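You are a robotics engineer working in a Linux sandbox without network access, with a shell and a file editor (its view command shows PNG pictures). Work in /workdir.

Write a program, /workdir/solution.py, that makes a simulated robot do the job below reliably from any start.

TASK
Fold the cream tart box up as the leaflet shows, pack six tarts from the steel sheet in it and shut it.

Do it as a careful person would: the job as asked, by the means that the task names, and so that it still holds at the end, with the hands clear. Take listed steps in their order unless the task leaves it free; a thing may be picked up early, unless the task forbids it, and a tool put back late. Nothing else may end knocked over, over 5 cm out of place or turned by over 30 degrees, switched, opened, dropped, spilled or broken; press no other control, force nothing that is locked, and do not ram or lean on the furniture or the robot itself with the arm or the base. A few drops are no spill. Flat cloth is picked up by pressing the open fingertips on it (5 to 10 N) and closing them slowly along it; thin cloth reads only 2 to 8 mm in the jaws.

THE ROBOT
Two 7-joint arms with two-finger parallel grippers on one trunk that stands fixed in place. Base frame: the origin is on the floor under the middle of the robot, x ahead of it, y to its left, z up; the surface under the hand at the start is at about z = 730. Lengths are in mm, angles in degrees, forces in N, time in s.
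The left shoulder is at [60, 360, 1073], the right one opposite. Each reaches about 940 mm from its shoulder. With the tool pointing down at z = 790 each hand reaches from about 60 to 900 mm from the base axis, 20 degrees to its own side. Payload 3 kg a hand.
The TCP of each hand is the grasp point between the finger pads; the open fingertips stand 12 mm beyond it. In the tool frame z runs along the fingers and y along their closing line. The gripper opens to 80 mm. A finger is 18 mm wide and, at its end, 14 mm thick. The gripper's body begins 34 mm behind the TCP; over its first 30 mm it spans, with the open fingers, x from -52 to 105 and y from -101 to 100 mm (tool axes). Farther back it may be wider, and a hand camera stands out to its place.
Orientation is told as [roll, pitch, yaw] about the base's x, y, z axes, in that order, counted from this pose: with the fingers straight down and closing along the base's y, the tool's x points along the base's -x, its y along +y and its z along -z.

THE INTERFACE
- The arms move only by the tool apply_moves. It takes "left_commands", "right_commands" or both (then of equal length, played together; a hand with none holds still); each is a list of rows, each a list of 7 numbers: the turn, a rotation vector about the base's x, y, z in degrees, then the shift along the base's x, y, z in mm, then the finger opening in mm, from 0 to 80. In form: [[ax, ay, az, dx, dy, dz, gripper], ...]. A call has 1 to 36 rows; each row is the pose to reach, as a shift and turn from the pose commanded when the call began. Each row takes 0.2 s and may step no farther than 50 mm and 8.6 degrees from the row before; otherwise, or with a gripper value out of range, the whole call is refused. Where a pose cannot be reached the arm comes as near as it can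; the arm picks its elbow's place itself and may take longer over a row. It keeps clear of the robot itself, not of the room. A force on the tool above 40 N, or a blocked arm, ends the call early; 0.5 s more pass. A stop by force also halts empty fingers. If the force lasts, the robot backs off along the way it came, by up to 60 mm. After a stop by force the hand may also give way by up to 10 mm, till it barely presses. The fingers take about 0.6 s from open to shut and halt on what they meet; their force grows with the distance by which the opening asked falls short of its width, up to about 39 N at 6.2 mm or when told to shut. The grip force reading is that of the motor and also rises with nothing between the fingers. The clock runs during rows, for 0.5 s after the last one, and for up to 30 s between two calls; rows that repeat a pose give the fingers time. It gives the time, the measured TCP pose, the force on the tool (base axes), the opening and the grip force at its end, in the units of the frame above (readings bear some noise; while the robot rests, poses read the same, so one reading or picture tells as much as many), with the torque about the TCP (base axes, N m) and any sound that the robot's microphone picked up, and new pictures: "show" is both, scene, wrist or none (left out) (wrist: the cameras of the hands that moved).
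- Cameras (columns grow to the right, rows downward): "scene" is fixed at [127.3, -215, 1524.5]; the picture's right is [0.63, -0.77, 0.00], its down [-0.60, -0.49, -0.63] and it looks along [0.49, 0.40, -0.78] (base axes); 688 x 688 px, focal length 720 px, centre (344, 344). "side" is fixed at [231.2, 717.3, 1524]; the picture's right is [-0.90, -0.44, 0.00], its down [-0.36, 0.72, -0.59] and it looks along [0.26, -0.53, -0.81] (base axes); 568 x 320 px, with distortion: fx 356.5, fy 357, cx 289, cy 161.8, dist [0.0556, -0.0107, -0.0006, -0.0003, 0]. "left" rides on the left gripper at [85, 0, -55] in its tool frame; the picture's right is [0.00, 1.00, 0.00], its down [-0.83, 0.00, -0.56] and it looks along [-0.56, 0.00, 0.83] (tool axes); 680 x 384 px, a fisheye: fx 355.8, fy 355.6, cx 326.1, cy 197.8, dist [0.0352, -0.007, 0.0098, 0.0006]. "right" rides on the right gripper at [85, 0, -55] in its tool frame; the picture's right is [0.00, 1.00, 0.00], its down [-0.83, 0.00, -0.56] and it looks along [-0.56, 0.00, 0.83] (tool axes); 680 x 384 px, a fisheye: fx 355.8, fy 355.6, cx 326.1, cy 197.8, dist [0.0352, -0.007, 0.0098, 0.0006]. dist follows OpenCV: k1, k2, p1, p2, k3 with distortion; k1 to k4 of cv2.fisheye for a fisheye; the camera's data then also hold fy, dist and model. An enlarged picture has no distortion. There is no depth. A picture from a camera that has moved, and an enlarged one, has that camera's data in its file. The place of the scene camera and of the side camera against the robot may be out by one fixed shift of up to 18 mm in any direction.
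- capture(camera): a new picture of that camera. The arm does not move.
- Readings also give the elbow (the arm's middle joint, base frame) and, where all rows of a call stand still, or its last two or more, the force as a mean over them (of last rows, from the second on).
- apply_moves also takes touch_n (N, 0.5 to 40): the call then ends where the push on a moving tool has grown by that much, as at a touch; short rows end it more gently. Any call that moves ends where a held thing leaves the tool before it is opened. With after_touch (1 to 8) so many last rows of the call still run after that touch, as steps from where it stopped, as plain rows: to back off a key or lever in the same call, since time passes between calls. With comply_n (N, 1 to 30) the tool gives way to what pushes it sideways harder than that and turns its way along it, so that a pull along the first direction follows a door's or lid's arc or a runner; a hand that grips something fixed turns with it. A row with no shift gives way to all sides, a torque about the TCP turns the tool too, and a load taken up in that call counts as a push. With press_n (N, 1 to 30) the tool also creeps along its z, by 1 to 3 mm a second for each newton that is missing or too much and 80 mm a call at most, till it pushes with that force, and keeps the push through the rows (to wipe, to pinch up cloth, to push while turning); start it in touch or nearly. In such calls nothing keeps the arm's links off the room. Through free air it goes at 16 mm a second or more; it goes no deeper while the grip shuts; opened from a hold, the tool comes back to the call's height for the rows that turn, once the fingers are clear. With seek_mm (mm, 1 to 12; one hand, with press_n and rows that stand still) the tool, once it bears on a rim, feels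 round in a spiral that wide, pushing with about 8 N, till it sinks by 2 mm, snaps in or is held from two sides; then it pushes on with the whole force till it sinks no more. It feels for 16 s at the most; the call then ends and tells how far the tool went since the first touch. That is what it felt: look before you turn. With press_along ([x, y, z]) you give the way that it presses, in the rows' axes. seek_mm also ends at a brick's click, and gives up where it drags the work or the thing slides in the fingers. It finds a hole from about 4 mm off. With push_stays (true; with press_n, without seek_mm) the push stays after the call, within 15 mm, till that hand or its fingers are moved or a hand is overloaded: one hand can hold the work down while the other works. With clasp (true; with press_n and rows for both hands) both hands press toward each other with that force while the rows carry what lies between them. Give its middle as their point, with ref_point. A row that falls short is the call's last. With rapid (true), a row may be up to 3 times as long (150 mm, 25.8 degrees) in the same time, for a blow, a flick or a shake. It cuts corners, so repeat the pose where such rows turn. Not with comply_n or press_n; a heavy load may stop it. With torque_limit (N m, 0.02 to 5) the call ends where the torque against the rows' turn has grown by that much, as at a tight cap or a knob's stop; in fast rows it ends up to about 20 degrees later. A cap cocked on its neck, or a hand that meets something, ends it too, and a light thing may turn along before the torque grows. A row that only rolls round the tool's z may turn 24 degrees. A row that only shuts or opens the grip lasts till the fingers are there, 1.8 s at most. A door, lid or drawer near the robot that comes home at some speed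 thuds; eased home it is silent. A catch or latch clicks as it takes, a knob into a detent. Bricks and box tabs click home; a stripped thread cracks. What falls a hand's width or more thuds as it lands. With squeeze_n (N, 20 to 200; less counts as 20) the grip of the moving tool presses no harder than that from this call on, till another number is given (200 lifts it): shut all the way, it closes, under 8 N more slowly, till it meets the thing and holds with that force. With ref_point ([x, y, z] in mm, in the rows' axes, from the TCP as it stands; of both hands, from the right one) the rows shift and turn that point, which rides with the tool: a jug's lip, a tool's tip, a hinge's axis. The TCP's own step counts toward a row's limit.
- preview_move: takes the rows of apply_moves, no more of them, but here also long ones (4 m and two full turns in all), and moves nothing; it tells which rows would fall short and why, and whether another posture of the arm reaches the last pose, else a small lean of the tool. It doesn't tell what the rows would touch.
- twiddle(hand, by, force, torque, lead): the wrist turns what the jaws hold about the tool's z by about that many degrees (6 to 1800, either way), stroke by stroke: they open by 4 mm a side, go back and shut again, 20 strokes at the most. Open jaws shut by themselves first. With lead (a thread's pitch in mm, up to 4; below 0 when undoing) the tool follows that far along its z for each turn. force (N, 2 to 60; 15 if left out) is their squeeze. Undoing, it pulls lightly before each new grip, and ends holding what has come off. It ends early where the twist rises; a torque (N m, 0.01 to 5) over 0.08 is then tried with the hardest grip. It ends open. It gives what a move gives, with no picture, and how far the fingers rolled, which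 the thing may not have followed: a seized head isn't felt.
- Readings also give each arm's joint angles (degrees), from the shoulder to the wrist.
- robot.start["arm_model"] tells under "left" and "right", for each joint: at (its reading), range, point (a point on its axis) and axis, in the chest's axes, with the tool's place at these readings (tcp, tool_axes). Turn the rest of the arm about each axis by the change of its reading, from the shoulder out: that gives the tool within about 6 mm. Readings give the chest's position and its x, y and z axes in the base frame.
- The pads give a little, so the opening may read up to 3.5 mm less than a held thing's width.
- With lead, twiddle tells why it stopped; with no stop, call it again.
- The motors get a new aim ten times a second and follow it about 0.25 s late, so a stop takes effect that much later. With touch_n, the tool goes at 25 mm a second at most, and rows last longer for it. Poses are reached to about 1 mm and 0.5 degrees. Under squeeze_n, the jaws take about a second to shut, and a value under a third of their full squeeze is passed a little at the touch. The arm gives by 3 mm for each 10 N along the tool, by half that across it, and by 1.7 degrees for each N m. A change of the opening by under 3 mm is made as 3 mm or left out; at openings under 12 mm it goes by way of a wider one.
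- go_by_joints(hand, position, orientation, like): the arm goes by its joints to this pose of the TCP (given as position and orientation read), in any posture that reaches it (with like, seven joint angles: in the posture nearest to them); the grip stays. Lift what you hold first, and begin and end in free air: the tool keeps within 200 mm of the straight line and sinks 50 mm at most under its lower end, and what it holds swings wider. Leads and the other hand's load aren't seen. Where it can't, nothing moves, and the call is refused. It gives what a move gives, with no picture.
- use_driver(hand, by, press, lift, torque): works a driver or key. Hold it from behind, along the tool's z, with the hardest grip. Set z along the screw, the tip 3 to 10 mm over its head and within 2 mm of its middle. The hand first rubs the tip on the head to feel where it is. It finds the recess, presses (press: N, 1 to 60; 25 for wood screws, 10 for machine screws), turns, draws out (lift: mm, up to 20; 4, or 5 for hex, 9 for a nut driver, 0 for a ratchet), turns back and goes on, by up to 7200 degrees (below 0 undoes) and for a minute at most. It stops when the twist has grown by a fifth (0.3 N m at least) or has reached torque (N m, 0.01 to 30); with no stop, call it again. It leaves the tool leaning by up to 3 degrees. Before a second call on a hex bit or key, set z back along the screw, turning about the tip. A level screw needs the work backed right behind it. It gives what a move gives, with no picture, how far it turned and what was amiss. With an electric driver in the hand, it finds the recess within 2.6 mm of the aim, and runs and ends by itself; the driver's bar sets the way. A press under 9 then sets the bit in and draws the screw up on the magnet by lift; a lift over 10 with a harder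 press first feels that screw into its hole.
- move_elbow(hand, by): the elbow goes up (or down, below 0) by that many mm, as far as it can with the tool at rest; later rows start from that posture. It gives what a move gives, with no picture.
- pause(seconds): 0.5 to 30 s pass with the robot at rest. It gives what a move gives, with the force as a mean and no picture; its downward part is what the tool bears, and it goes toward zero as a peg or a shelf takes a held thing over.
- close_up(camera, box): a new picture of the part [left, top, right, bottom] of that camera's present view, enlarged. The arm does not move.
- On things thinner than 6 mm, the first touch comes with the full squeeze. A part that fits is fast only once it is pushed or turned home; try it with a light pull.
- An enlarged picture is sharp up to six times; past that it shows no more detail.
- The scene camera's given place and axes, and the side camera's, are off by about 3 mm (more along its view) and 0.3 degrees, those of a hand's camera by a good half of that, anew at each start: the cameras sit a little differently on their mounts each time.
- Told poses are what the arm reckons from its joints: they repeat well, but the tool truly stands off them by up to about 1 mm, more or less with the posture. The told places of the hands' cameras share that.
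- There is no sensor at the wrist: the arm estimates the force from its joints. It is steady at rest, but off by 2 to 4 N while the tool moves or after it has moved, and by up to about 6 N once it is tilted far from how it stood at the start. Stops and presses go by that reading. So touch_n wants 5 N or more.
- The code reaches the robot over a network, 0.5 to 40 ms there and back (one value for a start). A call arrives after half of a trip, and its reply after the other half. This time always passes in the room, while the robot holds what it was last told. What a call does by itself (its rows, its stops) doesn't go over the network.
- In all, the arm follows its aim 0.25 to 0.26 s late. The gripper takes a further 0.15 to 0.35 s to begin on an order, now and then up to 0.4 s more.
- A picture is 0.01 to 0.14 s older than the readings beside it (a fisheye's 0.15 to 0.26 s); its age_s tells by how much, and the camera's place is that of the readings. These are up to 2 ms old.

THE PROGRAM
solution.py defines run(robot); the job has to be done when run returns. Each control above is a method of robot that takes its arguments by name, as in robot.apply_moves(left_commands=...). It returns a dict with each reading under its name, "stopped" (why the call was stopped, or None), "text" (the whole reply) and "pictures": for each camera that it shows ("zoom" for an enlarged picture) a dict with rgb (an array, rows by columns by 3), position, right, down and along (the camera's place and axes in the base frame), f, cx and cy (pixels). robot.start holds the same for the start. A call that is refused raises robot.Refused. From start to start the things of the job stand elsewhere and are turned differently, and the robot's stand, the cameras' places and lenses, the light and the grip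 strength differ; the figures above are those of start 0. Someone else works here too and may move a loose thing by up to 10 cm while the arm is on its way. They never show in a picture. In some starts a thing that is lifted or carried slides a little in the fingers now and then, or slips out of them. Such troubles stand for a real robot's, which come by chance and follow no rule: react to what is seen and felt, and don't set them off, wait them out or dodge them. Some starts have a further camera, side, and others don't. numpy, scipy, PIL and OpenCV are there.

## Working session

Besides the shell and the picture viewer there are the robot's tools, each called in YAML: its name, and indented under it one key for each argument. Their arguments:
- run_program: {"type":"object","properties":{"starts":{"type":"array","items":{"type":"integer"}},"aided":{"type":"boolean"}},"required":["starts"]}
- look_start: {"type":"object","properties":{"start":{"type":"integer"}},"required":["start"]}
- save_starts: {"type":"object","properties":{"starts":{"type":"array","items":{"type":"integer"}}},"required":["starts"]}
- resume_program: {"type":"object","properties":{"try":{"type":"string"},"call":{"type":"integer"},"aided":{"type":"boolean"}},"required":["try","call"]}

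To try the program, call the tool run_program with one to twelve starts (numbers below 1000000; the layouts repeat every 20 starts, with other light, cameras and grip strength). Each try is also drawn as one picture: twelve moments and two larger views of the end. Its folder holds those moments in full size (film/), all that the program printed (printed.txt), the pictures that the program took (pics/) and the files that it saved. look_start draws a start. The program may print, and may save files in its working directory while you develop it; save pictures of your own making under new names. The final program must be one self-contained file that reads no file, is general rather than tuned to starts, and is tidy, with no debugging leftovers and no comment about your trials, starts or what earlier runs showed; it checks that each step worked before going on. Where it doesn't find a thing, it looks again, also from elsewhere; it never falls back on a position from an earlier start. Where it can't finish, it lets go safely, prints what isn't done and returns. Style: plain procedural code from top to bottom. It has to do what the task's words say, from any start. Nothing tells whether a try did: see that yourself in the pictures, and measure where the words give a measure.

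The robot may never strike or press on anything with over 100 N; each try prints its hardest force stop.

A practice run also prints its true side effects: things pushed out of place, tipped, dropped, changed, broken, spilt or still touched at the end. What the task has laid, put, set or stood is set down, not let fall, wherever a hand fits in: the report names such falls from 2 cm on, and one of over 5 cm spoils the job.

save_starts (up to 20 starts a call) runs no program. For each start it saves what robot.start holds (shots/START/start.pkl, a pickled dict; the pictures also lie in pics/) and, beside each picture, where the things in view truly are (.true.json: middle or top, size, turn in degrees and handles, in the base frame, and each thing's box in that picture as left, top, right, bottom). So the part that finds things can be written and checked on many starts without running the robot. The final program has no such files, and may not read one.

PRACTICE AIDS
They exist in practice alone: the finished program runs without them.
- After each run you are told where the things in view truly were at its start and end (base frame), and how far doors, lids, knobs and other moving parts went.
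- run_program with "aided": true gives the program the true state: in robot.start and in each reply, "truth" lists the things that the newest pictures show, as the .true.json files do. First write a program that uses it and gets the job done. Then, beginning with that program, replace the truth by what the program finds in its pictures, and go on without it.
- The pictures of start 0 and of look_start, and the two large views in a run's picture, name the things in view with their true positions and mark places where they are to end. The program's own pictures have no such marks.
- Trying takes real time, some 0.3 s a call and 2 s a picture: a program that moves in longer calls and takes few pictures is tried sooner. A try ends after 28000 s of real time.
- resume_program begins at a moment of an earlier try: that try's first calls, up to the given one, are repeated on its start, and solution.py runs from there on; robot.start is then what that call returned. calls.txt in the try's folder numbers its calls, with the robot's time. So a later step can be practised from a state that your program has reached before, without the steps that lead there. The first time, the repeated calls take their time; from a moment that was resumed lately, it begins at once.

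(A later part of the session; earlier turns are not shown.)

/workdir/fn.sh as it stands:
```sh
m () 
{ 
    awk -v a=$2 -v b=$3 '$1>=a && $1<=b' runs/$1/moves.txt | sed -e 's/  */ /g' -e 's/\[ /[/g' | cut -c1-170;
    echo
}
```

```bash
cd /workdir; cat src/e_fold.py; cat src/z_dev.py; cat off.py
```

```text
# ---------------------------------------------------------------- folding

def press_down(hand, pin, newtons=24):
    """Pin the card to the table."""
    work(hand, [raised(pin, 3)], mm=15)
    S['pinning'] = hand
    idle = reading(hand, 'contact_force')[2]
    depth = 0.29 * newtons
    work(hand, [raised(pin, -depth)], mm=2.1)
    force = max(reading(hand, 'contact_force')[2] - idle, 1)
    work(hand, [raised(pin, -depth * np.clip(newtons / force, 1, 2))], mm=2.1)
    S['pinned at'] = measured(hand)[0]


def ease_pin(hand):
    """Take about 10 N off the pinning hand."""
    move(hand, [raised(S['aim'][hand], 3)], mm=2)


def follow_pin(hand):
    """Allow for the card having slid as far as the pinning hand has given way."""
    (dx, dy, _), S['pinned at'] = measured(hand)[0] - S['pinned at'], measured(hand)[0]
    S['box'] = {**S['box'], 'x': S['box']['x'] + dx, 'y': S['box']['y'] + dy}


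def lift_off(hand, pin):
    """Take the pinning hand off the card and raise both hands clear of it."""
    work(hand, [raised(pin, 4)], mm=4)
    S['pinning'] = None
    let_go()


def skim_height(hand, pose, gap):
    """Feel for the table under a pose of height 0. Gives the aim at which the fingertips clear it by a gap."""
    work(hand, [raised(pose, 2.5)], mm=15)
    work(hand, [raised(pose, -2.2)], mm=0.7)
    z = tip_height(hand) + gap
    work(hand, [raised(pose, z)] * 3)
    return 2 * z - tip_height(hand)


def push_edge(hand, pose, out):
    """From a pose at an edge, push on it with about 17 N. Gives how far the aim then lies beyond the edge."""
    idle = box_force(hand) @ out
    for depth in (7, 9, 11, 13):
        work(hand, [(pose[0] - out * depth, *pose[1:])], mm=2.2)
        if box_force(hand) @ out - idle > 15:
            break
    return depth


def flap(name, hand, crease, out, length, opening, top, hold, pin):
    """A flap that one hand bends to an angle and holds there for some seconds, while the other pins the card."""
    return {'name': name, 'hand': hand, 'crease': np.array([*crease, 0.0]), 'out': out, 'length': length,
            'opening': opening, 'top': top, 'hold': hold, 'pin': pin}


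def pin_at(x, y, camera_side, lean=0):
    return at((x, y, CARD), leaning(camera_side, lean), 80, (9 * np.sign(lean), 0, TIP[2]))


SIDES = [flap('left side', 'left', (91.5, 25), X, 45, 60, 153, 20, pin_at(-62, -40, -X, 18)),
         flap('right side', 'right', (-91.5, -25), -X, 45, 60, 153, 20, pin_at(62, 40, X))]
WINGS = [flap('left wing', 'left', (86.6, 205), X, 37, 36, 155, 12, pin_at(-58, 205, -X, 18)),
         flap('right wing', 'right', (-86.6, 205), -X, 37, 36, 155, 12, pin_at(64, 230, X, 18))]
TUCK = flap('tuck', 'left', (0, 264.5), Y, 36.5, 60, 116, 12, pin_at(0, 133, -Y, 20))
BACK = flap('back wall', 'left', (0, 76.5), Y, 188, 60, 90, 8, on_side('right', 12, 0, -25))


def by_flap(part, distance, z, lean=0):
    """The inner edges of the fingertips at a distance out from a flap's crease and at a height."""
    return at(part['crease'] + part['out'] * distance + Z * z, leaning(part['out'], lean), part['opening'], TIP_FRONT)


def under_flap(part, angle, overlap=9):
    """The fingers behind the edge of a flap that stands at an angle."""
    lean = min(15, 178 - angle)
    slope, length = max(angle, 90 - lean), part['length']
    if angle < 90:
        overlap = min(overlap, (length * sin(angle) - 2 - 18 * sin(lean)) / sin(slope))
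    return by_flap(part, length * cos(angle) + CARD / 2 * sin(angle) - overlap * cos(slope),
                   length * sin(angle) + CARD / 2 * (1 - cos(angle)) - overlap * sin(slope), lean)


def pinned(hand, pin, poses):
    """The stances of a fold: a hand at each of its poses while the other is on the card, and lifted before and after."""
    return ([{hand: poses[0], OTHER[hand]: raised(pin, 75)}] + [{hand: pose, OTHER[hand]: pin} for pose in poses]
            + [{hand: poses[-1], OTHER[hand]: raised(pin, 85)}])


def flap_stances(part):
    edge = part['length'] + 5
    return pinned(part['hand'], part['pin'], [by_flap(part, edge, 75), by_flap(part, edge, 0), by_flap(part, edge, 7, 15),
                                              under_flap(part, part['top']), by_flap(part, 26, 85)])


def fold_flap(part):
    """Push on the flap's edge and lift it by friction, get under it, bend it well over and hold it."""
    hand, pinning, length = part['hand'], OTHER[part['hand']], part['length']
    hover({hand: by_flap(part, length + 5, 75), pinning: raised(part['pin'], 72)}, ahead=flap_stances(part))
    press_down(pinning, part['pin'])
    z = skim_height(hand, by_flap(part, length + 5, 0), 0.7)
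    depth = push_edge(hand, by_flap(part, length, z), part['out'])
    work(hand, [by_flap(part, length * cos(angle) - depth, z + length * sin(angle), min(15, 2.3 * angle))
                for angle in np.r_[1, 2.5, 4, 6, 8, 11:56:4, 55, 55, 55, 55, 55]])
    work(hand, [by_flap(part, length * cos(angle) + out, length * sin(angle), 15) for angle, out in ((48, -5), (42, 2), (30, 8))]
         + [by_flap(part, length + 7, 7, 15)], mm=5)
    follow_pin(pinning)
    ease_pin(pinning)
    work(hand, [by_flap(part, length - 3, 6.5, 15)], mm=3)
    work(hand, [under_flap(part, angle) for angle in np.r_[24:61:4, np.linspace(67, part['top'], 13)]])
    pause(part['hold'])
    work(hand, [under_flap(part, angle) for angle in np.linspace(part['top'] - 10, 70, 8)]
         + [by_flap(part, 22, 45, 8), by_flap(part, 26, 75)])
    lift_off(pinning, part['pin'])


def ear(side, end, hand, pin):
    return {'name': f'{side} {end} ear', 'hand': hand, 'x': SIDE[side], 'y': 1 if end == 'back' else -1, 'pin': pin}


EARS = [ear('right', 'back', 'right', pin_at(25, 240, Y, 20)), ear('left', 'back', 'left', pin_at(-64, -107, -X)),
        ear('right', 'front', 'right', pin_at(64, 170, X)), ear('left', 'front', 'right', pin_at(64, 170, X))]


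# An ear's angle, and how far in from the side and out from the ear's crease the fingertips then are.
EAR_WAY = np.array([(-60, -60, 45), (-25, -25, 45), (-10, -20.4, 59), (6, -5, 59.4), (25, 9, 55), (48, 22, 46), (62, 27, 39),
                    (74, 31.5, 32.7), (86, 33.5, 26), (105, 32.5, 17.8), (120, 29, 11.5), (135, 23.5, 6.1), (143, 20.5, 3.7)]).T
EAR_SPLAY = -13


def behind_ear(part, angle, z=14):
    """The nearly shut fingers behind an ear that is turned in by an angle."""
    inward, outward = (np.interp(angle, EAR_WAY[0], way) for way in EAR_WAY[1:])
    axes = leaning(-X, -part['x'] * np.interp(angle, [50, 90], [20, 0]))
    return at((part['x'] * (91.5 - inward), part['y'] * (73.5 + outward), z), axes, 4)


def ear_stances(part):
    turning = [behind_ear(part, angle) for angle in (-15, 10, 50, 90, 138)]
    return pinned(part['hand'], part['pin'], [behind_ear(part, EAR_SPLAY - 20, 80), *turning, behind_ear(part, 62, 85)])


def fold_ear(part):
    """Come down outside an ear, however far it is splayed and its side leans out, and sweep it well round."""
    hand, pinning, box = part['hand'], OTHER[part['hand']], S['box']
    outside = min(box[part['name']], EAR_SPLAY) - 20 - 0.8 * max(0, 87 - box[PANELS[part['name']][0]])
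    hover({hand: behind_ear(part, outside, 80), pinning: raised(part['pin'], 72)}, ahead=ear_stances(part))
    press_down(pinning, part['pin'], 16)
    work(hand, [behind_ear(part, outside)], mm=15)
    work(hand, [behind_ear(part, angle) for angle in np.r_[-25, -10:138:10, 138]], mm=15)
    pause(8)
    work(hand, [behind_ear(part, angle) for angle in np.r_[125:62:-15, 62]] + [behind_ear(part, 62, 75)])
    lift_off(pinning, part['pin'])


FRONT_PIN = pin_at(25, 106, Y, 20)
FRONT_CREASE, FRONT_EDGE = -76.5, -170.2


def by_front(x, y, z, lean=0, opening=38):
    """The outer face of the finger that is nearer to the box, at its tip."""
    return at((x, y, z), rot(X, lean) @ leaning(-X), opening, (0, opening / 2 + 14, TIP[2]))


def front_stances():
    return pinned('right', FRONT_PIN, [by_front(-18, FRONT_EDGE - 14, 80, 0, 14), by_front(-18, FRONT_EDGE - 8, 0, 0, 14),
                                       by_front(-68, FRONT_EDGE - 14, 5.5), rolling(90, 20), rolling(90, 55),
                                       propping(-81, 34, 30, 38), by_front(-68, -38, 10), pinching(-74, 62, 80)])


def lift_front_edge():
    z = skim_height('right', by_front(-18, FRONT_EDGE - 4, 0, 0, 14), 0.6)
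    radius = FRONT_CREASE - FRONT_EDGE - push_edge('right', by_front(-18, FRONT_EDGE, z, 0, 14), -Y)
    work('right', [by_front(-18, FRONT_CREASE - np.sqrt(radius ** 2 - h ** 2), z + h, min(10, 1.8 * h), 14)
                   for h in (0.7, 2, 3.5, 5.5, 8, 11, 14, 18, 22, 26, 30, 35, 40, 45, 50)])
    work('right', [by_front(-18, FRONT_CREASE - np.sqrt(93.8 ** 2 - h ** 2), h - 9, 10, 14) for h in (45, 35, 25)]
         + [by_front(-18, FRONT_EDGE - 8, 6, 10, 14)], mm=8)


def rolling(wall, curl):
    """The fingertip near the inner wall's end, with the front wall at an angle and the rest curled in by another."""
    return by_front(-68, FRONT_CREASE - 45.2 * cos(wall) - 40 * cos(wall + curl) - CARD / 2 * sin(wall + curl),
                    1.5 + 45.2 * sin(wall) + 40 * sin(wall + curl) - CARD / 2 * cos(wall + curl), 10)


def propping(y, z, lean, opening):
    """The inner edge of the rear fingertip, while the other finger reaches over the front wall."""
    return at((-68, y, z), rot(X, lean) @ leaning(-X), opening, (0, -opening / 2, TIP[2]))


def propping_way():
    """Poses that turn a well curled inner wall down. It is too slack to take the front wall along, so the rear finger props that up."""
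    down = ((34, 26, 38), (35, 22, 35), (36, 18, 35), (36, 14, 32), (37, 10, 32), (33, 8.5, 32), (29, 7, 32), (25, 5.5, 32),
            (21, 4, 32), (17, 2.5, 28), (13, 1, 28), (10, 0, 28))
    return ([propping(-215, 60, 10, 38)] * 3 + [propping(y, 34, 30, 38) for y in np.linspace(-150, -81, 15)]
            + [propping(-81, *step) for step in down])


def rolling_way(curl):
    """Poses that raise the front wall and turn the inner wall down, from as far as it is curled already."""
    if curl > 35:
        return propping_way()
    outside = by_front(-68, FRONT_EDGE - 14, 5.5)
    if curl < 15:
        up = [by_front(-68, FRONT_CREASE - 96.5 * cos(a) - CARD / 2 * sin(a) + 1.5, max(5.5, 96.5 * sin(a) - 9.5),
                       np.interp(a, [10, 30], [0, 10])) for a in np.r_[6:51:4, 55:91:5]]
    else:
        up = [rolling(a, curl) for a in np.linspace(10, 90, 17)]
    down = [by_front(-68, -38.5, z, np.interp(z, [15, 37], [0, 10])) for z in (53, 49, 45, 41, 37, 33, 29, 25, 20, 15, 10)]
    return [opened(outside, 14), outside, outside] + up + [rolling(90, a) for a in np.arange(7.5, 76, 7.5) if a > curl] + down


def pinching(y, z, opening):
    return at((-68, y, z), leaning(-X), opening)


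def lock_front():
    """Pinch the double wall shut and stroke its tabs down into the slots."""
    work('right', [pinching(-65.5, 10, 25)] * 4, soft=2, squeeze_n=200)
    for z in (10, 12, 14, 16, 18, 18):
        gap = S['reply']['right_finger_gap']
        if gap > 14:
            work('right', [pinching(-79.8 + gap / 2, z, gap - 7)] * 4, soft=2)
    work('right', [pinching(-73.5, 16, 0)] * 4, soft=2)
    work('right', [pinching(-73.5, 15, 7.5)] * 3, soft=2)
    work('right', [pinching(-73.5, 3.5, 7.5)], mm=1.5, soft=2)
    work('right', [pinching(-74, 6, 30)] * 3, soft=2)


def leave_front():
    """Give the front wall room to spring back, so that it cannot cling to the rising fingers."""
    work('left', [raised(FRONT_PIN, -4)], mm=2)
    pose, height = S['aim']['right'], tip_height('right')
    if height < 50 and to_box(pose[0])[1] > -90:
        pose = opened(pose, 80)
    move('right', [pose] * 4 + [raised(pose, max(0, 62 - height))], mm=15, soft=2)
    work('right', [by_front(-68, -125, 85, 0, pose[2])], mm=15)


def roll_front():
    """Raise the front wall, roll the inner wall over the ears and lock it."""
    box = S['box']
    hover({'right': by_front(-18, FRONT_EDGE - 14, 80, 0, 14), 'left': raised(FRONT_PIN, 75)}, ahead=front_stances())
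    press_down('left', FRONT_PIN)
    try:
        if box.get('front wall', 0) < 20:
            lift_front_edge()
        ease_pin('left')
        work('right', rolling_way(box.get('wall top', 0) + box.get('inner wall', 0)), mm=15, soft=2)
        lock_front()
    finally:
        leave_front()
    lift_off('left', FRONT_PIN)


def on_rim(z):
    return at((0, -70, z), leaning(-Y), 80)


def press_front():
    """Press the rolled wall down over both its tabs."""
    hover({'right': on_rim(80)})
    work('right', [on_rim(53)], mm=15)
    work('right', [on_rim(39)] * 3, mm=1.5)
    work('right', [on_rim(53)], mm=4)
    work('right', [on_rim(90)], mm=20)


def back_stances():
    return pinned('left', BACK['pin'], [by_flap(BACK, 215, 75), by_flap(BACK, 215, 0), by_flap(BACK, 203, 12, 15),
                                        under_flap(BACK, 90, 15), by_flap(BACK, 205, 215, 15)])


def raise_back():
    """Lift the lid at its far end and swing it up with the back wall, while the other hand holds a side."""
    hover({'left': by_flap(BACK, 215, 75), 'right': on_side('right', 80, y=-25)}, ahead=back_stances())
    pinch_side('right', -25)
    work('right', [BACK['pin']], mm=1.5)
    z = skim_height('left', by_flap(BACK, 215, 0), 1.2)
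    work('left', [by_flap(BACK, 194, z)], mm=6)
    work('left', [by_flap(BACK, 185.4, z)], mm=2.2)
    work('left', [by_flap(BACK, 185.4 * cos(angle), z + 185.4 * sin(angle), min(15, 2 * angle))
                  for angle in np.r_[0.4, 1, 2, 3, 4, 6, 8, 10:41:3]])
    work('left', [by_flap(BACK, 185.4 * cos(angle), z + 185.4 * sin(angle), 15) for angle in (35, 30, 25, 20, 15, 10, 6)]
         + [by_flap(BACK, 203, 12, 15)])
    work('left', [under_flap(BACK, angle, 15) for angle in np.r_[8:65:4, 66:91:4]])
    pause(BACK['hold'])
    work('left', [under_flap(BACK, angle, 15) for angle in range(84, 35, -6)] + [by_flap(BACK, 205, 95, 15), by_flap(BACK, 205, 215, 15)])
    release_side('right', -25)


# ---- development harness
import json, time, traceback
np.set_printoptions(precision=1, suppress=True, linewidth=200)
RESUME = None
LAST = 99
D = {'T': {}, 'n': 0, 'tarts': [], 'fmax': 0}
TN = {'lid flap': 'tuck'}
def log(*a):
    with open('log.txt', 'a') as f: print('%4d %5.0f' % (D['n'], S['reply'].get('time', 0)), *a, file=f)
def note(r):
    ts = r.get('truth') or []
    for t in ts:
        n = t['name'].replace('cream tart box ', '')
        n = n.replace('left', 'R').replace('right', 'left').replace('R', 'right').replace('lid wing', 'wing'); n = TN.get(n, n)
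        D['T'][n] = t
    if any(t['name'] == 'tart' for t in ts): D['tarts'] = [t['centre'] for t in ts if t['name'] == 'tart']
class Spy:
    def __init__(s, r): s.r = r; s.start = r.start; s.Refused = r.Refused
    def __getattr__(s, k):
        def f(**kw):
            r = getattr(s.r, k)(**kw); D['n'] += 1; note(r)
            if k == 'preview_move' and 'fall short' in r['text']: log('   !! preview', r['text'][:260].replace('\n', ' '))
            if k == 'apply_moves':
                ls = [l[:150] for l in r['text'].split('\n') if 'short by' in l or 'sound' in l or 'heard' in l]
                if ls or r['stopped']: log('   !!', (r['stopped'] or '')[:150], ls)
                with open('moves.txt', 'a') as o:
                    print(D['n'], '%.1f' % r['time'], [x.name for x in traceback.extract_stack() if x.name not in ('f', 'w', 'move_both', 'move', 'work')][-1], end=' ', file=o)
                    if 'box' in S:
                        keep = S['reply']; S['reply'] = r
                        for h in HANDS:
                            p, A = measured(h); print(h[0].upper() + ('*' if h + '_commands' in kw else ''), to_box(p + A @ TIP), 'F', box_force(h), 'g%.1f/%.1f' % (r[h + '_finger_gap'], r[h + '_finger_force']), 'tl %.0f ey %.0f' % (tilt_of(h), r[h + '_elbow'][1]), end=' | ', file=o)
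                        S['reply'] = keep
                    print(file=o)
            return r
        return f
def tilt_of(h):
    m = S['arms'][h]; q = reading(h, 'joint angles'); P = np.array(m['point'], float); A = np.array(m['axis'], float)
    for i in range(6):
        R = rot(A[i], q[i] - m['at'][i]); P[i + 1:] = (P[i + 1:] - P[i]) @ R.T + P[i]; A[i + 1:] = A[i + 1:] @ R.T
    l = unit(P[5] - P[0]); lev = unit(np.cross(Z, l)); e = P[3] - P[0]
    return np.degrees(np.arctan2(e @ lev, e @ np.cross(l, lev))) * SIDE[h]
def short(n): return ''.join(w[0] for w in n.split()) if ' ' in n else n
def boxstr(b): return '(%.1f %.1f %.1f) ' % (b['x'], b['y'], b['yaw']) + ' '.join('%s=%.0f' % (short(k), v) for k, v in b.items() if k not in PLACE and abs(v) > 0.5)
def truthstr():
    t = D['T'].get('cream tart box')
    if not t: return ''
    return 'TRUE (%d %d %d t%d) ' % (*t['centre'][:2], t['yaw'], t['tilt']) + ' '.join('%s=%.0f' % (short(k), v['now']) for k, v in D['T'].items() if abs(v.get('now', 0)) > 0.5)
def wrap(name, before=None, after=None):
    g = globals()[name]
    def w(*a, **k):
        if before: before(*a, **k)
        r = g(*a, **k)
        if after: after(r, *a, **k)
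        return r
    w.__name__ = name; globals()[name] = w
wrap('fit', after=lambda r, *a, **k: D.update(fit=r))
wrap('contradiction', after=lambda r, views, box: log('     fit', boxstr({k: box[k] for k in PLACE}), 'n %d spread %.2f contra %.2f' % (D['fit'][1], D['fit'][2], r)))
wrap('locate', after=lambda r, *a, **k: log('  located', 'moved %.1f' % r, boxstr(S['box']), '|', truthstr()))
wrap('survey', after=lambda r: log('  survey', boxstr(S['box']), truthstr(), 'edge', S['edge'], 'wall', S['wall'], 'leaflet', np.array(S['leaflet']), np.array(S['sheet'][0]), np.array(S['sheet'][1]), S['mount']))
wrap('confirm_place', after=lambda r, *a, **k: log('     fit hover %.1f' % distance_moved(D['fit'][0], S['box'])))
wrap('slide', before=lambda g: log('  slide to', g))
wrap('carry', before=lambda g, h: log('  carry to', g))
wrap('make_room', after=lambda r, st, la, y: log('  room', tilted_margins(st, [box_place()])[:, 0].round(), '%.0f' % step_margin(st, y, [box_place()])[0]))
wrap('push_edge', after=lambda r, h, p, o: log('  pushed', r, box_force(h).round()))
wrap('look_at_tarts', after=lambda r: log('  tarts in', [to_box([*t, 730])[:2].round().tolist() for t in r[0]], 'out', [t.round().tolist() for t in r[1]], 'TRUE', D['tarts']))
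_print = print
def print(*a, **k):
    if 'file' not in k: log('PRINT', *[str(x)[:200] for x in a])
    _print(*a, **k)
_steps = steps
def plain(v):
    if isinstance(v, dict): return {k: plain(x) for k, x in v.items()}
    if isinstance(v, (list, tuple, np.ndarray)): return [plain(x) for x in v]
    return v.item() if isinstance(v, np.generic) else v
def steps():
    def noted(i, title, action):
        def f(*a):
            log('STEP', i, title)
            with open('state.jsonl', 'a') as o: _print(json.dumps({'step': i, 'call': D['n'], 'S': plain({k: v for k, v in S.items() if k not in ('robot', 'reply', 'aim', 'views')})}), file=o)
            if i <= LAST: action(*a)
        return f
    return [(st[0], noted(i, st[0], st[1]), *st[2:]) for i, st in enumerate(_steps()) if not ((RESUME and i < RESUME['step']) or i > LAST + 1)]
_begin = begin
def begin(robot):
    robot = Spy(robot); note(robot.start)
    if not RESUME: return _begin(robot)
    S['clicks'] = 0; S['pinning'] = None; S['at work'] = False; S.update(RESUME['S']); D['n'] = RESUME['call']; S.update(robot=robot, reply=robot.start, chest=np.array(S['chest']))
    for k in ('mount', 'shoulder'): S[k] = {h: np.array(v) for h, v in S[k].items()}
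    S['aim'] = {h: measured(h) + (min(80, robot.start[h + '_finger_gap']),) for h in HANDS}
_work = work
def tracing(names, least=6, cam='right', every=1, when=lambda: True, skip=0):
    global work
    def work(hand, poses, **k):
        if len(poses) < least or not when(): return _work(hand, poses, **k)
        if skip: _work(hand, poses[:skip], **k)
        for i in range(skip, len(poses), every):
            _work(hand, poses[i:i + every], **k)
            for c in cam.split(): S['robot'].capture(camera=c)
            p, A = measured(hand)
            log(' tr', hand[0], to_box(p + A @ TIP), 'F', box_force(hand).round(), ' '.join('%s=%.0f' % (short(n), D['T'][n]['now']) for n in names if n in D['T']))
wrap('free_spot', after=lambda r, i: log('  spot', np.array(r)))
wrap('tart_is_held', after=lambda r: log('     fit held', r) if r else log('  NOT HELD', D['tarts']))
import glob,json,time,sys,os
import numpy as np
from PIL import Image
from cam import load
np.set_printoptions(precision=2,suppress=True,linewidth=220)
for f in sorted(glob.glob('/workdir/src/[a-g]_*.py')): exec(compile(open(f).read(),f,'exec'))
def reset():
    S.clear(); S.update(mat={},mount={h:np.zeros(7) for h in HANDS},shoulder={'left':np.array([60,360,1073.]),'right':np.array([60,-360,1073.])})
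def views_in(d):
    out=[]
    for f in sorted(glob.glob(d+'/pics/*.png'),key=lambda f:int(os.path.basename(f).split('_')[0])):
        h=os.path.basename(f)[:-4].split('_')[1]
        if h in HANDS:
            c=load(f); v=view_of(h,c); v['file']=f; v['pic']=c; out.append(v)
    return out
def draw(v,box,reach=4):
    im=straightened(v['pic'])[0].astype(np.uint8).copy()
    for p in outline_points(v,box)[2]: cv2.circle(im,tuple(int(round(x)) for x in p),1,(255,0,0),-1)
    for p in edge_matches(v,box,reach)[2]: cv2.circle(im,tuple(int(round(x)) for x in p),1,(0,255,0),-1)
    return im
def sheet(ims,cols,name='pics/m.png',scale=1):
    ims=[cv2.resize(i,None,fx=scale,fy=scale,interpolation=cv2.INTER_AREA) for i in ims]
    ims+=[ims[0]*0]*(-len(ims)%cols)
    Image.fromarray(np.vstack([np.hstack(ims[i:i+cols]) for i in range(0,len(ims),cols)])).save(name)
def state(d,step=-1):
    reset(); L=[json.loads(l) for l in open(d+'/state.jsonl')]
    st=(L[-1] if step<0 else [l for l in L if l['step']==step][0])['S']
    S.update(st)
    for k in ('mount','shoulder'): S[k]={h:np.array(v) for h,v in st[k].items()}
    S['chest']=np.array(S['chest'])
def pics(d,nums):
    out=[]
    for n in nums:
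        f=glob.glob(d+'/pics/%03d_*.png'%n)[0]; h=os.path.basename(f)[:-4].split('_')[1]
        c=load(f); v=view_of(h,c); v['file']=f; v['pic']=c; out.append(v)
    return out
def last(d,k=2):
    return pics(d,sorted(int(os.path.basename(f)[:3]) for f in glob.glob(d+'/pics/*.png'))[-k:])
def verdict(v,box):
    im=straightened(v['pic'])[0].astype(np.uint8).copy()
    _,_,spots,normals=outline_points(v,box)
    if len(spots):
      inner,outer=sample(v['warmth'],spots[:,None]+normals[:,None]*[[-4],[4]],0.6).T
      for p,i,o in zip(spots,inner,outer):
        c=(255,0,0) if i<0.3 else (255,0,255) if 0.95<o<1.5 else (0,255,0) if i>0.8 and o<0.3 else (255,255,0)
        cv2.circle(im,tuple(int(round(x)) for x in p),2,c,-1)
    return im[20:500,110:810]
def at_call(d,call,k=2):
    caps=[int(c[0]) for c in (l.split() for l in open(d+'/calls.txt')) if c[-1]=='capture']
    nums=sorted(int(os.path.basename(f).split('_')[0]) for f in glob.glob(d+'/pics/*.png'))
    n=len(nums)-len(caps)+sum(c<=call for c in caps)
    return pics(d,nums[n-k:n])
```

```bash
cd /workdir; ls -d runs/123*; . fn.sh; m $(basename runs/123*161*) 520 560
```

```text
runs/123_start160
runs/123_start161
runs/123_start162
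runs/123_start163
runs/123_start164
runs/123_start165
runs/123_start168
runs/123_start169
runs/123_start171
runs/123_start172
runs/123_start173
runs/123_start177
522 967.6 go L* [-4. 387.9 340. ] F [0.6 -0.3 1.5] g80.0/0.1 tl 10 ey 353 | R* [-25.3 -295.7 250. ] F [0.8 -1.7 -1.2] g80.0/0.1 tl -3 ey -285 | 
525 972.2 go L [-4.1 388. 340.2] F [0.2 0.3 0.5] g80.0/0.0 tl 1 ey 318 | R* [69.2 -258.9 45. ] F [-0.2 -0.9 -1.1] g50.2/0.1 tl -6 ey -190 | 
527 973.9 pick_tart L [-4.1 387.9 340.3] F [0.2 0.2 0.7] g80.0/0.1 tl 1 ey 318 | R* [68.6 -258.7 9.3] F [1.1 -0.6 0.7] g50.2/0.1 tl -5 ey -184 | 
528 974.7 pick_tart L [-4.1 387.9 340.2] F [0.2 0.2 0.6] g80.0/0.1 tl 1 ey 318 | R* [68.7 -258.7 9.5] F [0.9 -0.4 0.2] g50.2/0.0 tl -5 ey -184 | 
529 975.6 with_tart L [-4.1 387.9 340.3] F [0.2 0.2 0.6] g80.0/0.2 tl 1 ey 318 | R* [68.7 -258.7 9.5] F [-0. -0.8 3.3] g34.8/19.3 tl -5 ey -184 | 
531 979.1 with_tart L [-4. 387.9 340.2] F [0.4 0.2 0.3] g80.0/0.2 tl 1 ey 318 | R* [68.6 -258.9 37.1] F [1.6 -0.3 0.5] g39.8/0.1 tl -6 ey -188 | 
532 981.5 with_tart L [-4. 387.9 340.2] F [-0.2 0.2 0.6] g80.0/0.0 tl 1 ey 318 | R* [60.1 -125. 58.3] F [-0.6 0.2 -0.4] g39.8/0.0 tl -6 ey -146 | 
536 982.5 with_tart L [-4. 387.8 340.3] F [-0.2 0.2 0.5] g80.0/0.2 tl 1 ey 318 | R* [60.1 -125.1 58.3] F [-0.4 0. -0.2] g39.8/0.0 tl -6 ey -146 | 
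538 984.5 let_go L* [-4. 387.9 340.2] F [-0.2 0.2 0.5] g80.0/0.1 tl 1 ey 318 | R* [59.9 -125.6 89.3] F [1.3 -0.5 -1.2] g39.8/0.0 tl -5 ey -154 | 
539 988.1 go L* [38.3 199.7 279.6] F [-0.3 -0.6 0.1] g80.0/0.1 tl -6 ey 322 | R* [-34.2 -60.4 280.4] F [0.7 -0.7 0.9] g79.8/0.2 tl -7 ey -191 | 
544 994.3 go L* [-3.9 388.4 339.7] F [-1.1 -1.3 2. ] g80.0/0.0 tl 10 ey 353 | R* [-25.3 -296.6 249.7] F [0.8 -0.2 -1.2] g79.8/0.1 tl -1 ey -293 | 
547 999.7 go L [-3.7 388.4 339.7] F [-0.9 -1.6 1.5] g80.0/0.1 tl 1 ey 318 | R* [69.6 -258.3 45.4] F [1.4 0. -0.2] g49.8/0.1 tl 2 ey -218 | 
549 1001.4 pick_tart L [-3.7 388.5 339.7] F [-0.8 -1.5 1.4] g80.0/0.1 tl 1 ey 318 | R* [69.7 -257.8 8.3] F [0.7 0.2 -1.5] g49.8/0.0 tl 1 ey -208 | 
550 1002.1 pick_tart L [-3.7 388.4 339.7] F [-0.7 -1.8 1.4] g80.0/0.0 tl 1 ey 318 | R* [69.8 -257.9 8.5] F [0.7 0. -1.3] g49.8/0.0 tl 1 ey -207 | 
551 1003.2 with_tart L [-3.7 388.5 339.7] F [-0.8 -1.8 1.4] g80.0/0.3 tl 1 ey 318 | R* [69.8 -257.9 8.5] F [0.9 0.2 -1.3] g39.8/0.0 tl 1 ey -207 | 
553 1006.8 with_tart L [-3.7 388.4 339.7] F [-0.7 -1.8 1.3] g80.0/0.1 tl 1 ey 318 | R* [69.6 -257.7 36.5] F [-0.5 -3. -1.3] g39.8/0.0 tl 1 ey -213 | 
554 1009.1 with_tart L [-3.6 388.5 339.6] F [-0.8 -1.7 1.3] g80.0/0.0 tl 1 ey 318 | R* [59.9 -124.4 57.8] F [-0. -2. -0.4] g39.8/0.1 tl 3 ey -169 | 
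558 1010.2 with_tart L [-3.7 388.6 339.7] F [-0.8 -1.8 1.3] g80.0/0.1 tl 1 ey 318 | R* [60. -124.4 57.8] F [-0.1 -2.2 -0.2] g39.8/0.1 tl 3 ey -169 | 
560 1012.4 let_go L* [-3.7 388.6 339.6] F [-1. -1.6 1.4] g80.0/0.1 tl 1 ey 318 | R* [59.8 -124.8 90.1] F [-0.5 -0.5 -0.6] g39.8/0.0 tl 2 ey -172 | 
```

```bash
cd /workdir; ls runs/123_start161; cat runs/123_start161/printed.txt | tail -20; sed -n 520,535p runs/123_start161/calls.txt; grep -h 'with_tart\|pick_tart' runs/12[013]*/moves.txt | awk '{for(i=1;i<=NF;i++) if($i ~ /^g[0-9]/) g=$i; print g}' | sort | uniq -c | sort -k2 | awk '{printf "%s:%s ", $2, $1}'
```

```text
calls.txt
film
film.png
log.txt
moves.txt
pics
printed.txt
solution.py
state.jsonl
Trouble: stopped in row 5 (left hand): the force on the tool passed its limit at 40 N (the readings are from after the stop); the commanded pose is now the measured one
Trouble: the tart has slipped
Trouble: the tart has slipped
Trouble: the tart has slipped
Trouble: the tart has slipped
Trouble: the tart has slipped
Trouble: the tart has slipped
Trouble: the tart has slipped
Trouble: the tart has slipped
Trouble: the tart has slipped
Trouble: the tart has slipped
Trouble: the tart has slipped
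Stopped: not all six tarts are packed
Not done: packing the tarts, shutting the lid
520 964.6 s capture
521 964.7 s capture
522 967.6 s apply_moves
523 968.8 s go_by_joints
524 968.8 s capture
525 972.2 s apply_moves
526 972.2 s capture
527 973.9 s apply_moves
528 974.7 s apply_moves
529 975.6 s apply_moves
530 977.6 s pause
531 979.1 s apply_moves
532 981.5 s apply_moves
533 981.5 s capture
534 981.6 s capture
535 981.8 s capture
g33.0/8.4:1 g33.2/8.2:1 g33.4/9.2:1 g33.5/8.6:1 g33.6/8.4:1 g33.6/9.1:1 g33.7/8.0:1 g34.0/9.0:1 g34.0/9.8:1 g34.2/8.7:1 g34.2/9.3:1 g34.8/19.3:1 g34.8/9.3:1 g35.1/10.5:1 g35.6/12.7:1 g35.9/16.6:1 g36.0/13.8:1 g36.3/11.9:1 g36.3/12.3:1 g36.4/16.3:1 g36.4/16.4:1 g36.9/21.1:1 g37.2/2.6:1 g37.2/3.0:1 g37.2/3.1:1 g37.2/3.2:1 g37.4/2.4:1 g37.4/2.6:1 g37.4/2.9:1 g37.6/2.9:1 g37.6/3.2:1 g37.7/3.3:1 g37.7/3.4:1 g37.7/3.6:1 g37.7/4.5:1 g37.8/2.9:1 g37.8/20.8:1 g37.8/4.1:1 g37.9/5.0:1 g38.1/3.6:1 g38.2/5.7:1 g38.3/0.7:1 g38.3/1.0:3 g38.3/1.1:2 g38.3/1.2:5 g38.3/1.3:2 g38.3/1.4:2 g38.3/1.5:6 g38.3/1.6:3 g38.3/1.7:4 g38.3/1.8:3 g38.3/1.9:2 g38.3/2.1:1 g38.3/4.7:1 g38.4/0.6:1 g38.4/0.9:1 g38.4/1.0:2 g38.4/1.1:1 g38.4/1.2:1 g38.4/1.3:6 g38.4/1.4:2 g38.4/1.5:2 g38.4/1.6:4 g38.4/1.7:3 g38.4/1.8:1 g38.5/0.8:2 g38.5/0.9:4 g38.5/1.0:6 g38.5/1.1:3 g38.5/1.2:3 g38.5/1.3:6 g38.5/1.4:5 g38.5/1.5:5 g38.5/1.6:4 g38.5/1.7:5 g38.5/1.8:5 g38.5/1.9:2 g38.5/2.0:1 g38.5/2.5:1 g38.6/0.5:2 g38.6/0.9:4 g38.6/1.0:4 g38.6/1.1:13 g38.6/1.2:10 g38.6/1.3:10 g38.6/1.4:16 g38.6/1.5:10 g38.6/1.6:10 g38.6/1.7:8 g38.6/1.8:2 g38.6/1.9:1 g38.6/2.1:1 g38.6/2.2:1 g38.7/0.5:1 g38.7/0.6:1 g38.7/0.9:2 g38.7/1.0:1 g38.7/1.1:4 g38.7/1.2:1 g38.7/1.3:1 g38.7/1.4:1 g38.7/1.5:4 g38.7/1.7:1 g38.7/1.8:2 g38.7/1.9:1 g38.8/0.8:2 g38.8/0.9:1 g38.8/1.0:1 g38.8/1.1:1 g38.8/1.2:6 g38.8/1.3:1 g38.8/1.4:2 g38.8/1.5:3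 g38.8/1.6:2 g38.8/1.8:1 g38.9/0.4:1 g38.9/0.5:1 g38.9/0.7:1 g38.9/0.8:2 g38.9/0.9:7 g38.9/1.0:12 g38.9/1.1:8 g38.9/1.2:11 g38.9/1.3:7 g38.9/1.4:10 g38.9/1.5:14 g38.9/1.6:7 g38.9/1.7:4 g38.9/1.8:3 g38.9/17.2:1 g38.9/2.2:2 g38.9/2.7:1 g39.0/0.6:1 g39.0/0.8:1 g39.0/0.9:2 g39.0/1.0:3 g39.0/1.1:6 g39.0/1.2:6 g39.0/1.3:4 g39.0/1.4:6 g39.0/1.5:4 g39.0/1.6:2 g39.0/1.7:2 g39.0/2.7:1 g39.1/0.6:1 g39.1/0.9:6 g39.1/1.0:4 g39.1/1.1:1 g39.1/1.2:10 g39.1/1.3:4 g39.1/1.4:3 g39.1/1.5:4 g39.1/1.6:1 g39.1/1.7:2 g39.1/1.8:2 g39.1/1.9:1 g39.2/0.6:1 g39.2/0.7:2 g39.2/0.8:1 g39.2/0.9:1 g39.2/1.0:1 g39.2/1.1:1 g39.2/1.2:4 g39.2/1.3:4 g39.2/1.4:2 g39.2/1.5:1 g39.2/1.6:2 g39.2/12.1:1 g39.2/6.4:1 g39.2/6.8:1 g39.3/0.9:1 g39.3/1.0:1 g39.3/1.1:1 g39.3/1.2:2 g39.3/1.7:1 g39.3/1.8:1 g39.3/2.0:1 g39.4/1.0:1 g39.4/1.4:1 g39.4/1.7:1 g39.4/1.8:1 g39.5/0.1:2 g39.5/0.2:2 g39.5/0.3:1 g39.5/0.4:1 g39.5/0.5:2 g39.5/0.7:2 g39.5/0.8:1 g39.5/0.9:2 g39.5/1.1:1 g39.6/0.0:8 g39.6/0.1:11 g39.6/0.3:2 g39.6/0.4:2 g39.6/0.5:1 g39.6/0.6:2 g39.6/0.7:1 g39.6/0.8:1 g39.6/1.0:2 g39.6/1.1:1 g39.6/1.2:1 g39.6/1.3:1 g39.6/1.4:1 g39.6/8.0:1 g39.7/0.1:1 g39.7/0.2:2 g39.7/0.3:1 g39.7/0.5:5 g39.7/0.6:6 g39.7/0.7:10 g39.7/0.8:8 g39.7/0.9:5 g39.7/1.0:3 g39.7/1.1:8 g39.7/1.2:2 g39.7/1.3:1 g39.7/1.4:2 g39.7/1.6:1 g39.7/1.7:1 g39.8/0.0:12 g39.8/0.1:14 g39.8/0.2:2 g39.8/0.3:2 g39.8/0.4:6 g39.8/0.5:13 g39.8/0.6:19 g39.8/0.7:5 g39.8/0.8:18 g39.8/0.9:24 g39.8/1.0:12 g39.8/1.1:10 g39.8/1.2:11 g39.8/1.3:6 g39.8/1.4:3 g39.8/1.5:1 g39.8/1.7:1 g39.8/8.5:1 g39.9/0.1:2 g39.9/0.2:1 g39.9/0.3:6 g39.9/0.4:5 g39.9/0.5:9 g39.9/0.6:10 g39.9/0.7:10 g39.9/0.8:7 g39.9/0.9:9 g39.9/1.0:10 g39.9/1.1:3 g39.9/1.2:4 g39.9/1.3:2 g39.9/1.4:1 g39.9/1.5:1 g39.9/1.6:2 g40.0/0.0:11 g40.0/0.1:13 g40.0/0.2:17 g40.0/0.3:20 g40.0/0.4:17 g40.0/0.5:36 g40.0/0.6:43 g40.0/0.7:37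 g40.0/0.8:32 g40.0/0.9:35 g40.0/1.0:31 g40.0/1.1:35 g40.0/1.2:15 g40.0/1.3:8 g40.0/1.4:1 g40.0/1.5:4 g40.0/1.6:4 g40.0/1.7:1 g40.1/0.0:1 g40.1/0.1:5 g40.1/0.2:5 g40.1/0.3:12 g40.1/0.4:16 g40.1/0.5:16 g40.1/0.6:22 g40.1/0.7:21 g40.1/0.8:21 g40.1/0.9:26 g40.1/1.0:11 g40.1/1.1:11 g40.1/1.2:6 g40.1/1.3:5 g40.1/1.4:3 g40.1/1.5:4 g40.1/1.6:2 g40.2/0.0:2 g40.2/0.2:1 g40.2/0.5:5 g40.2/0.6:2 g40.2/0.7:3 g40.2/0.8:4 g40.2/0.9:6 g40.2/1.0:2 g40.2/1.1:4 g40.2/1.2:2 g40.2/1.4:2 g40.3/0.0:2 g40.3/0.1:3 g40.3/0.2:1 g40.3/0.3:3 g40.3/0.4:1 g40.3/0.5:3 g40.3/0.6:6 g40.3/0.7:5 g40.3/0.8:7 g40.3/0.9:11 g40.3/1.0:7 g40.3/1.1:5 g40.3/1.2:4 g40.3/1.3:6 g40.3/1.4:1 g40.3/1.5:3 g40.3/1.6:2 g40.3/1.7:1 g40.3/1.9:1 g40.3/8.2:1 g40.4/0.2:1 g40.4/0.6:2 g40.4/0.8:1 g40.4/0.9:1 g40.4/1.0:1 g40.4/1.1:1 g40.4/1.2:1 g40.4/1.4:1 g40.4/1.8:1 g40.5/0.4:1 g40.5/0.5:1 g40.5/0.6:1 g40.5/0.7:1 g40.5/0.8:1 g40.5/0.9:2 g40.5/1.0:2 g40.5/1.1:1 g40.5/1.3:1 g40.5/1.4:1 g40.5/1.8:1 g40.6/0.9:2 g40.6/1.1:1 g40.6/1.4:2 g40.6/1.7:1 g40.7/0.4:1 g40.7/1.1:1 g40.8/1.6:1 g41.4/0.7:1 g48.8/0.0:1 g48.8/0.1:1 g48.9/0.0:2 g48.9/0.1:1 g48.9/0.2:1 g49.0/0.0:1 g49.0/0.1:1 g49.1/0.1:1 g49.1/0.2:1 g49.5/0.0:6 g49.5/0.1:5 g49.5/0.2:2 g49.6/0.0:29 g49.6/0.1:21 g49.6/0.2:5 g49.7/0.0:18 g49.7/0.1:13 g49.7/0.2:3 g49.8/0.0:13 g49.8/0.1:16 g49.9/0.0:28 g49.9/0.1:31 g49.9/0.2:9 g50.0/0.0:40 g50.0/0.1:55 g50.0/0.2:5 g50.1/0.0:4 g50.1/0.1:4 g50.2/0.0:29 g50.2/0.1:47 g50.2/0.2:2 g50.3/0.0:18 g50.3/0.1:6 g50.3/0.2:3 g50.4/0.0:17 g50.4/0.1:14 g50.4/0.2:1 g50.5/0.0:4 g50.5/0.1:2 g51.1/0.1:2 g51.7/0.0:1 g51.7/0.1:1 
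```

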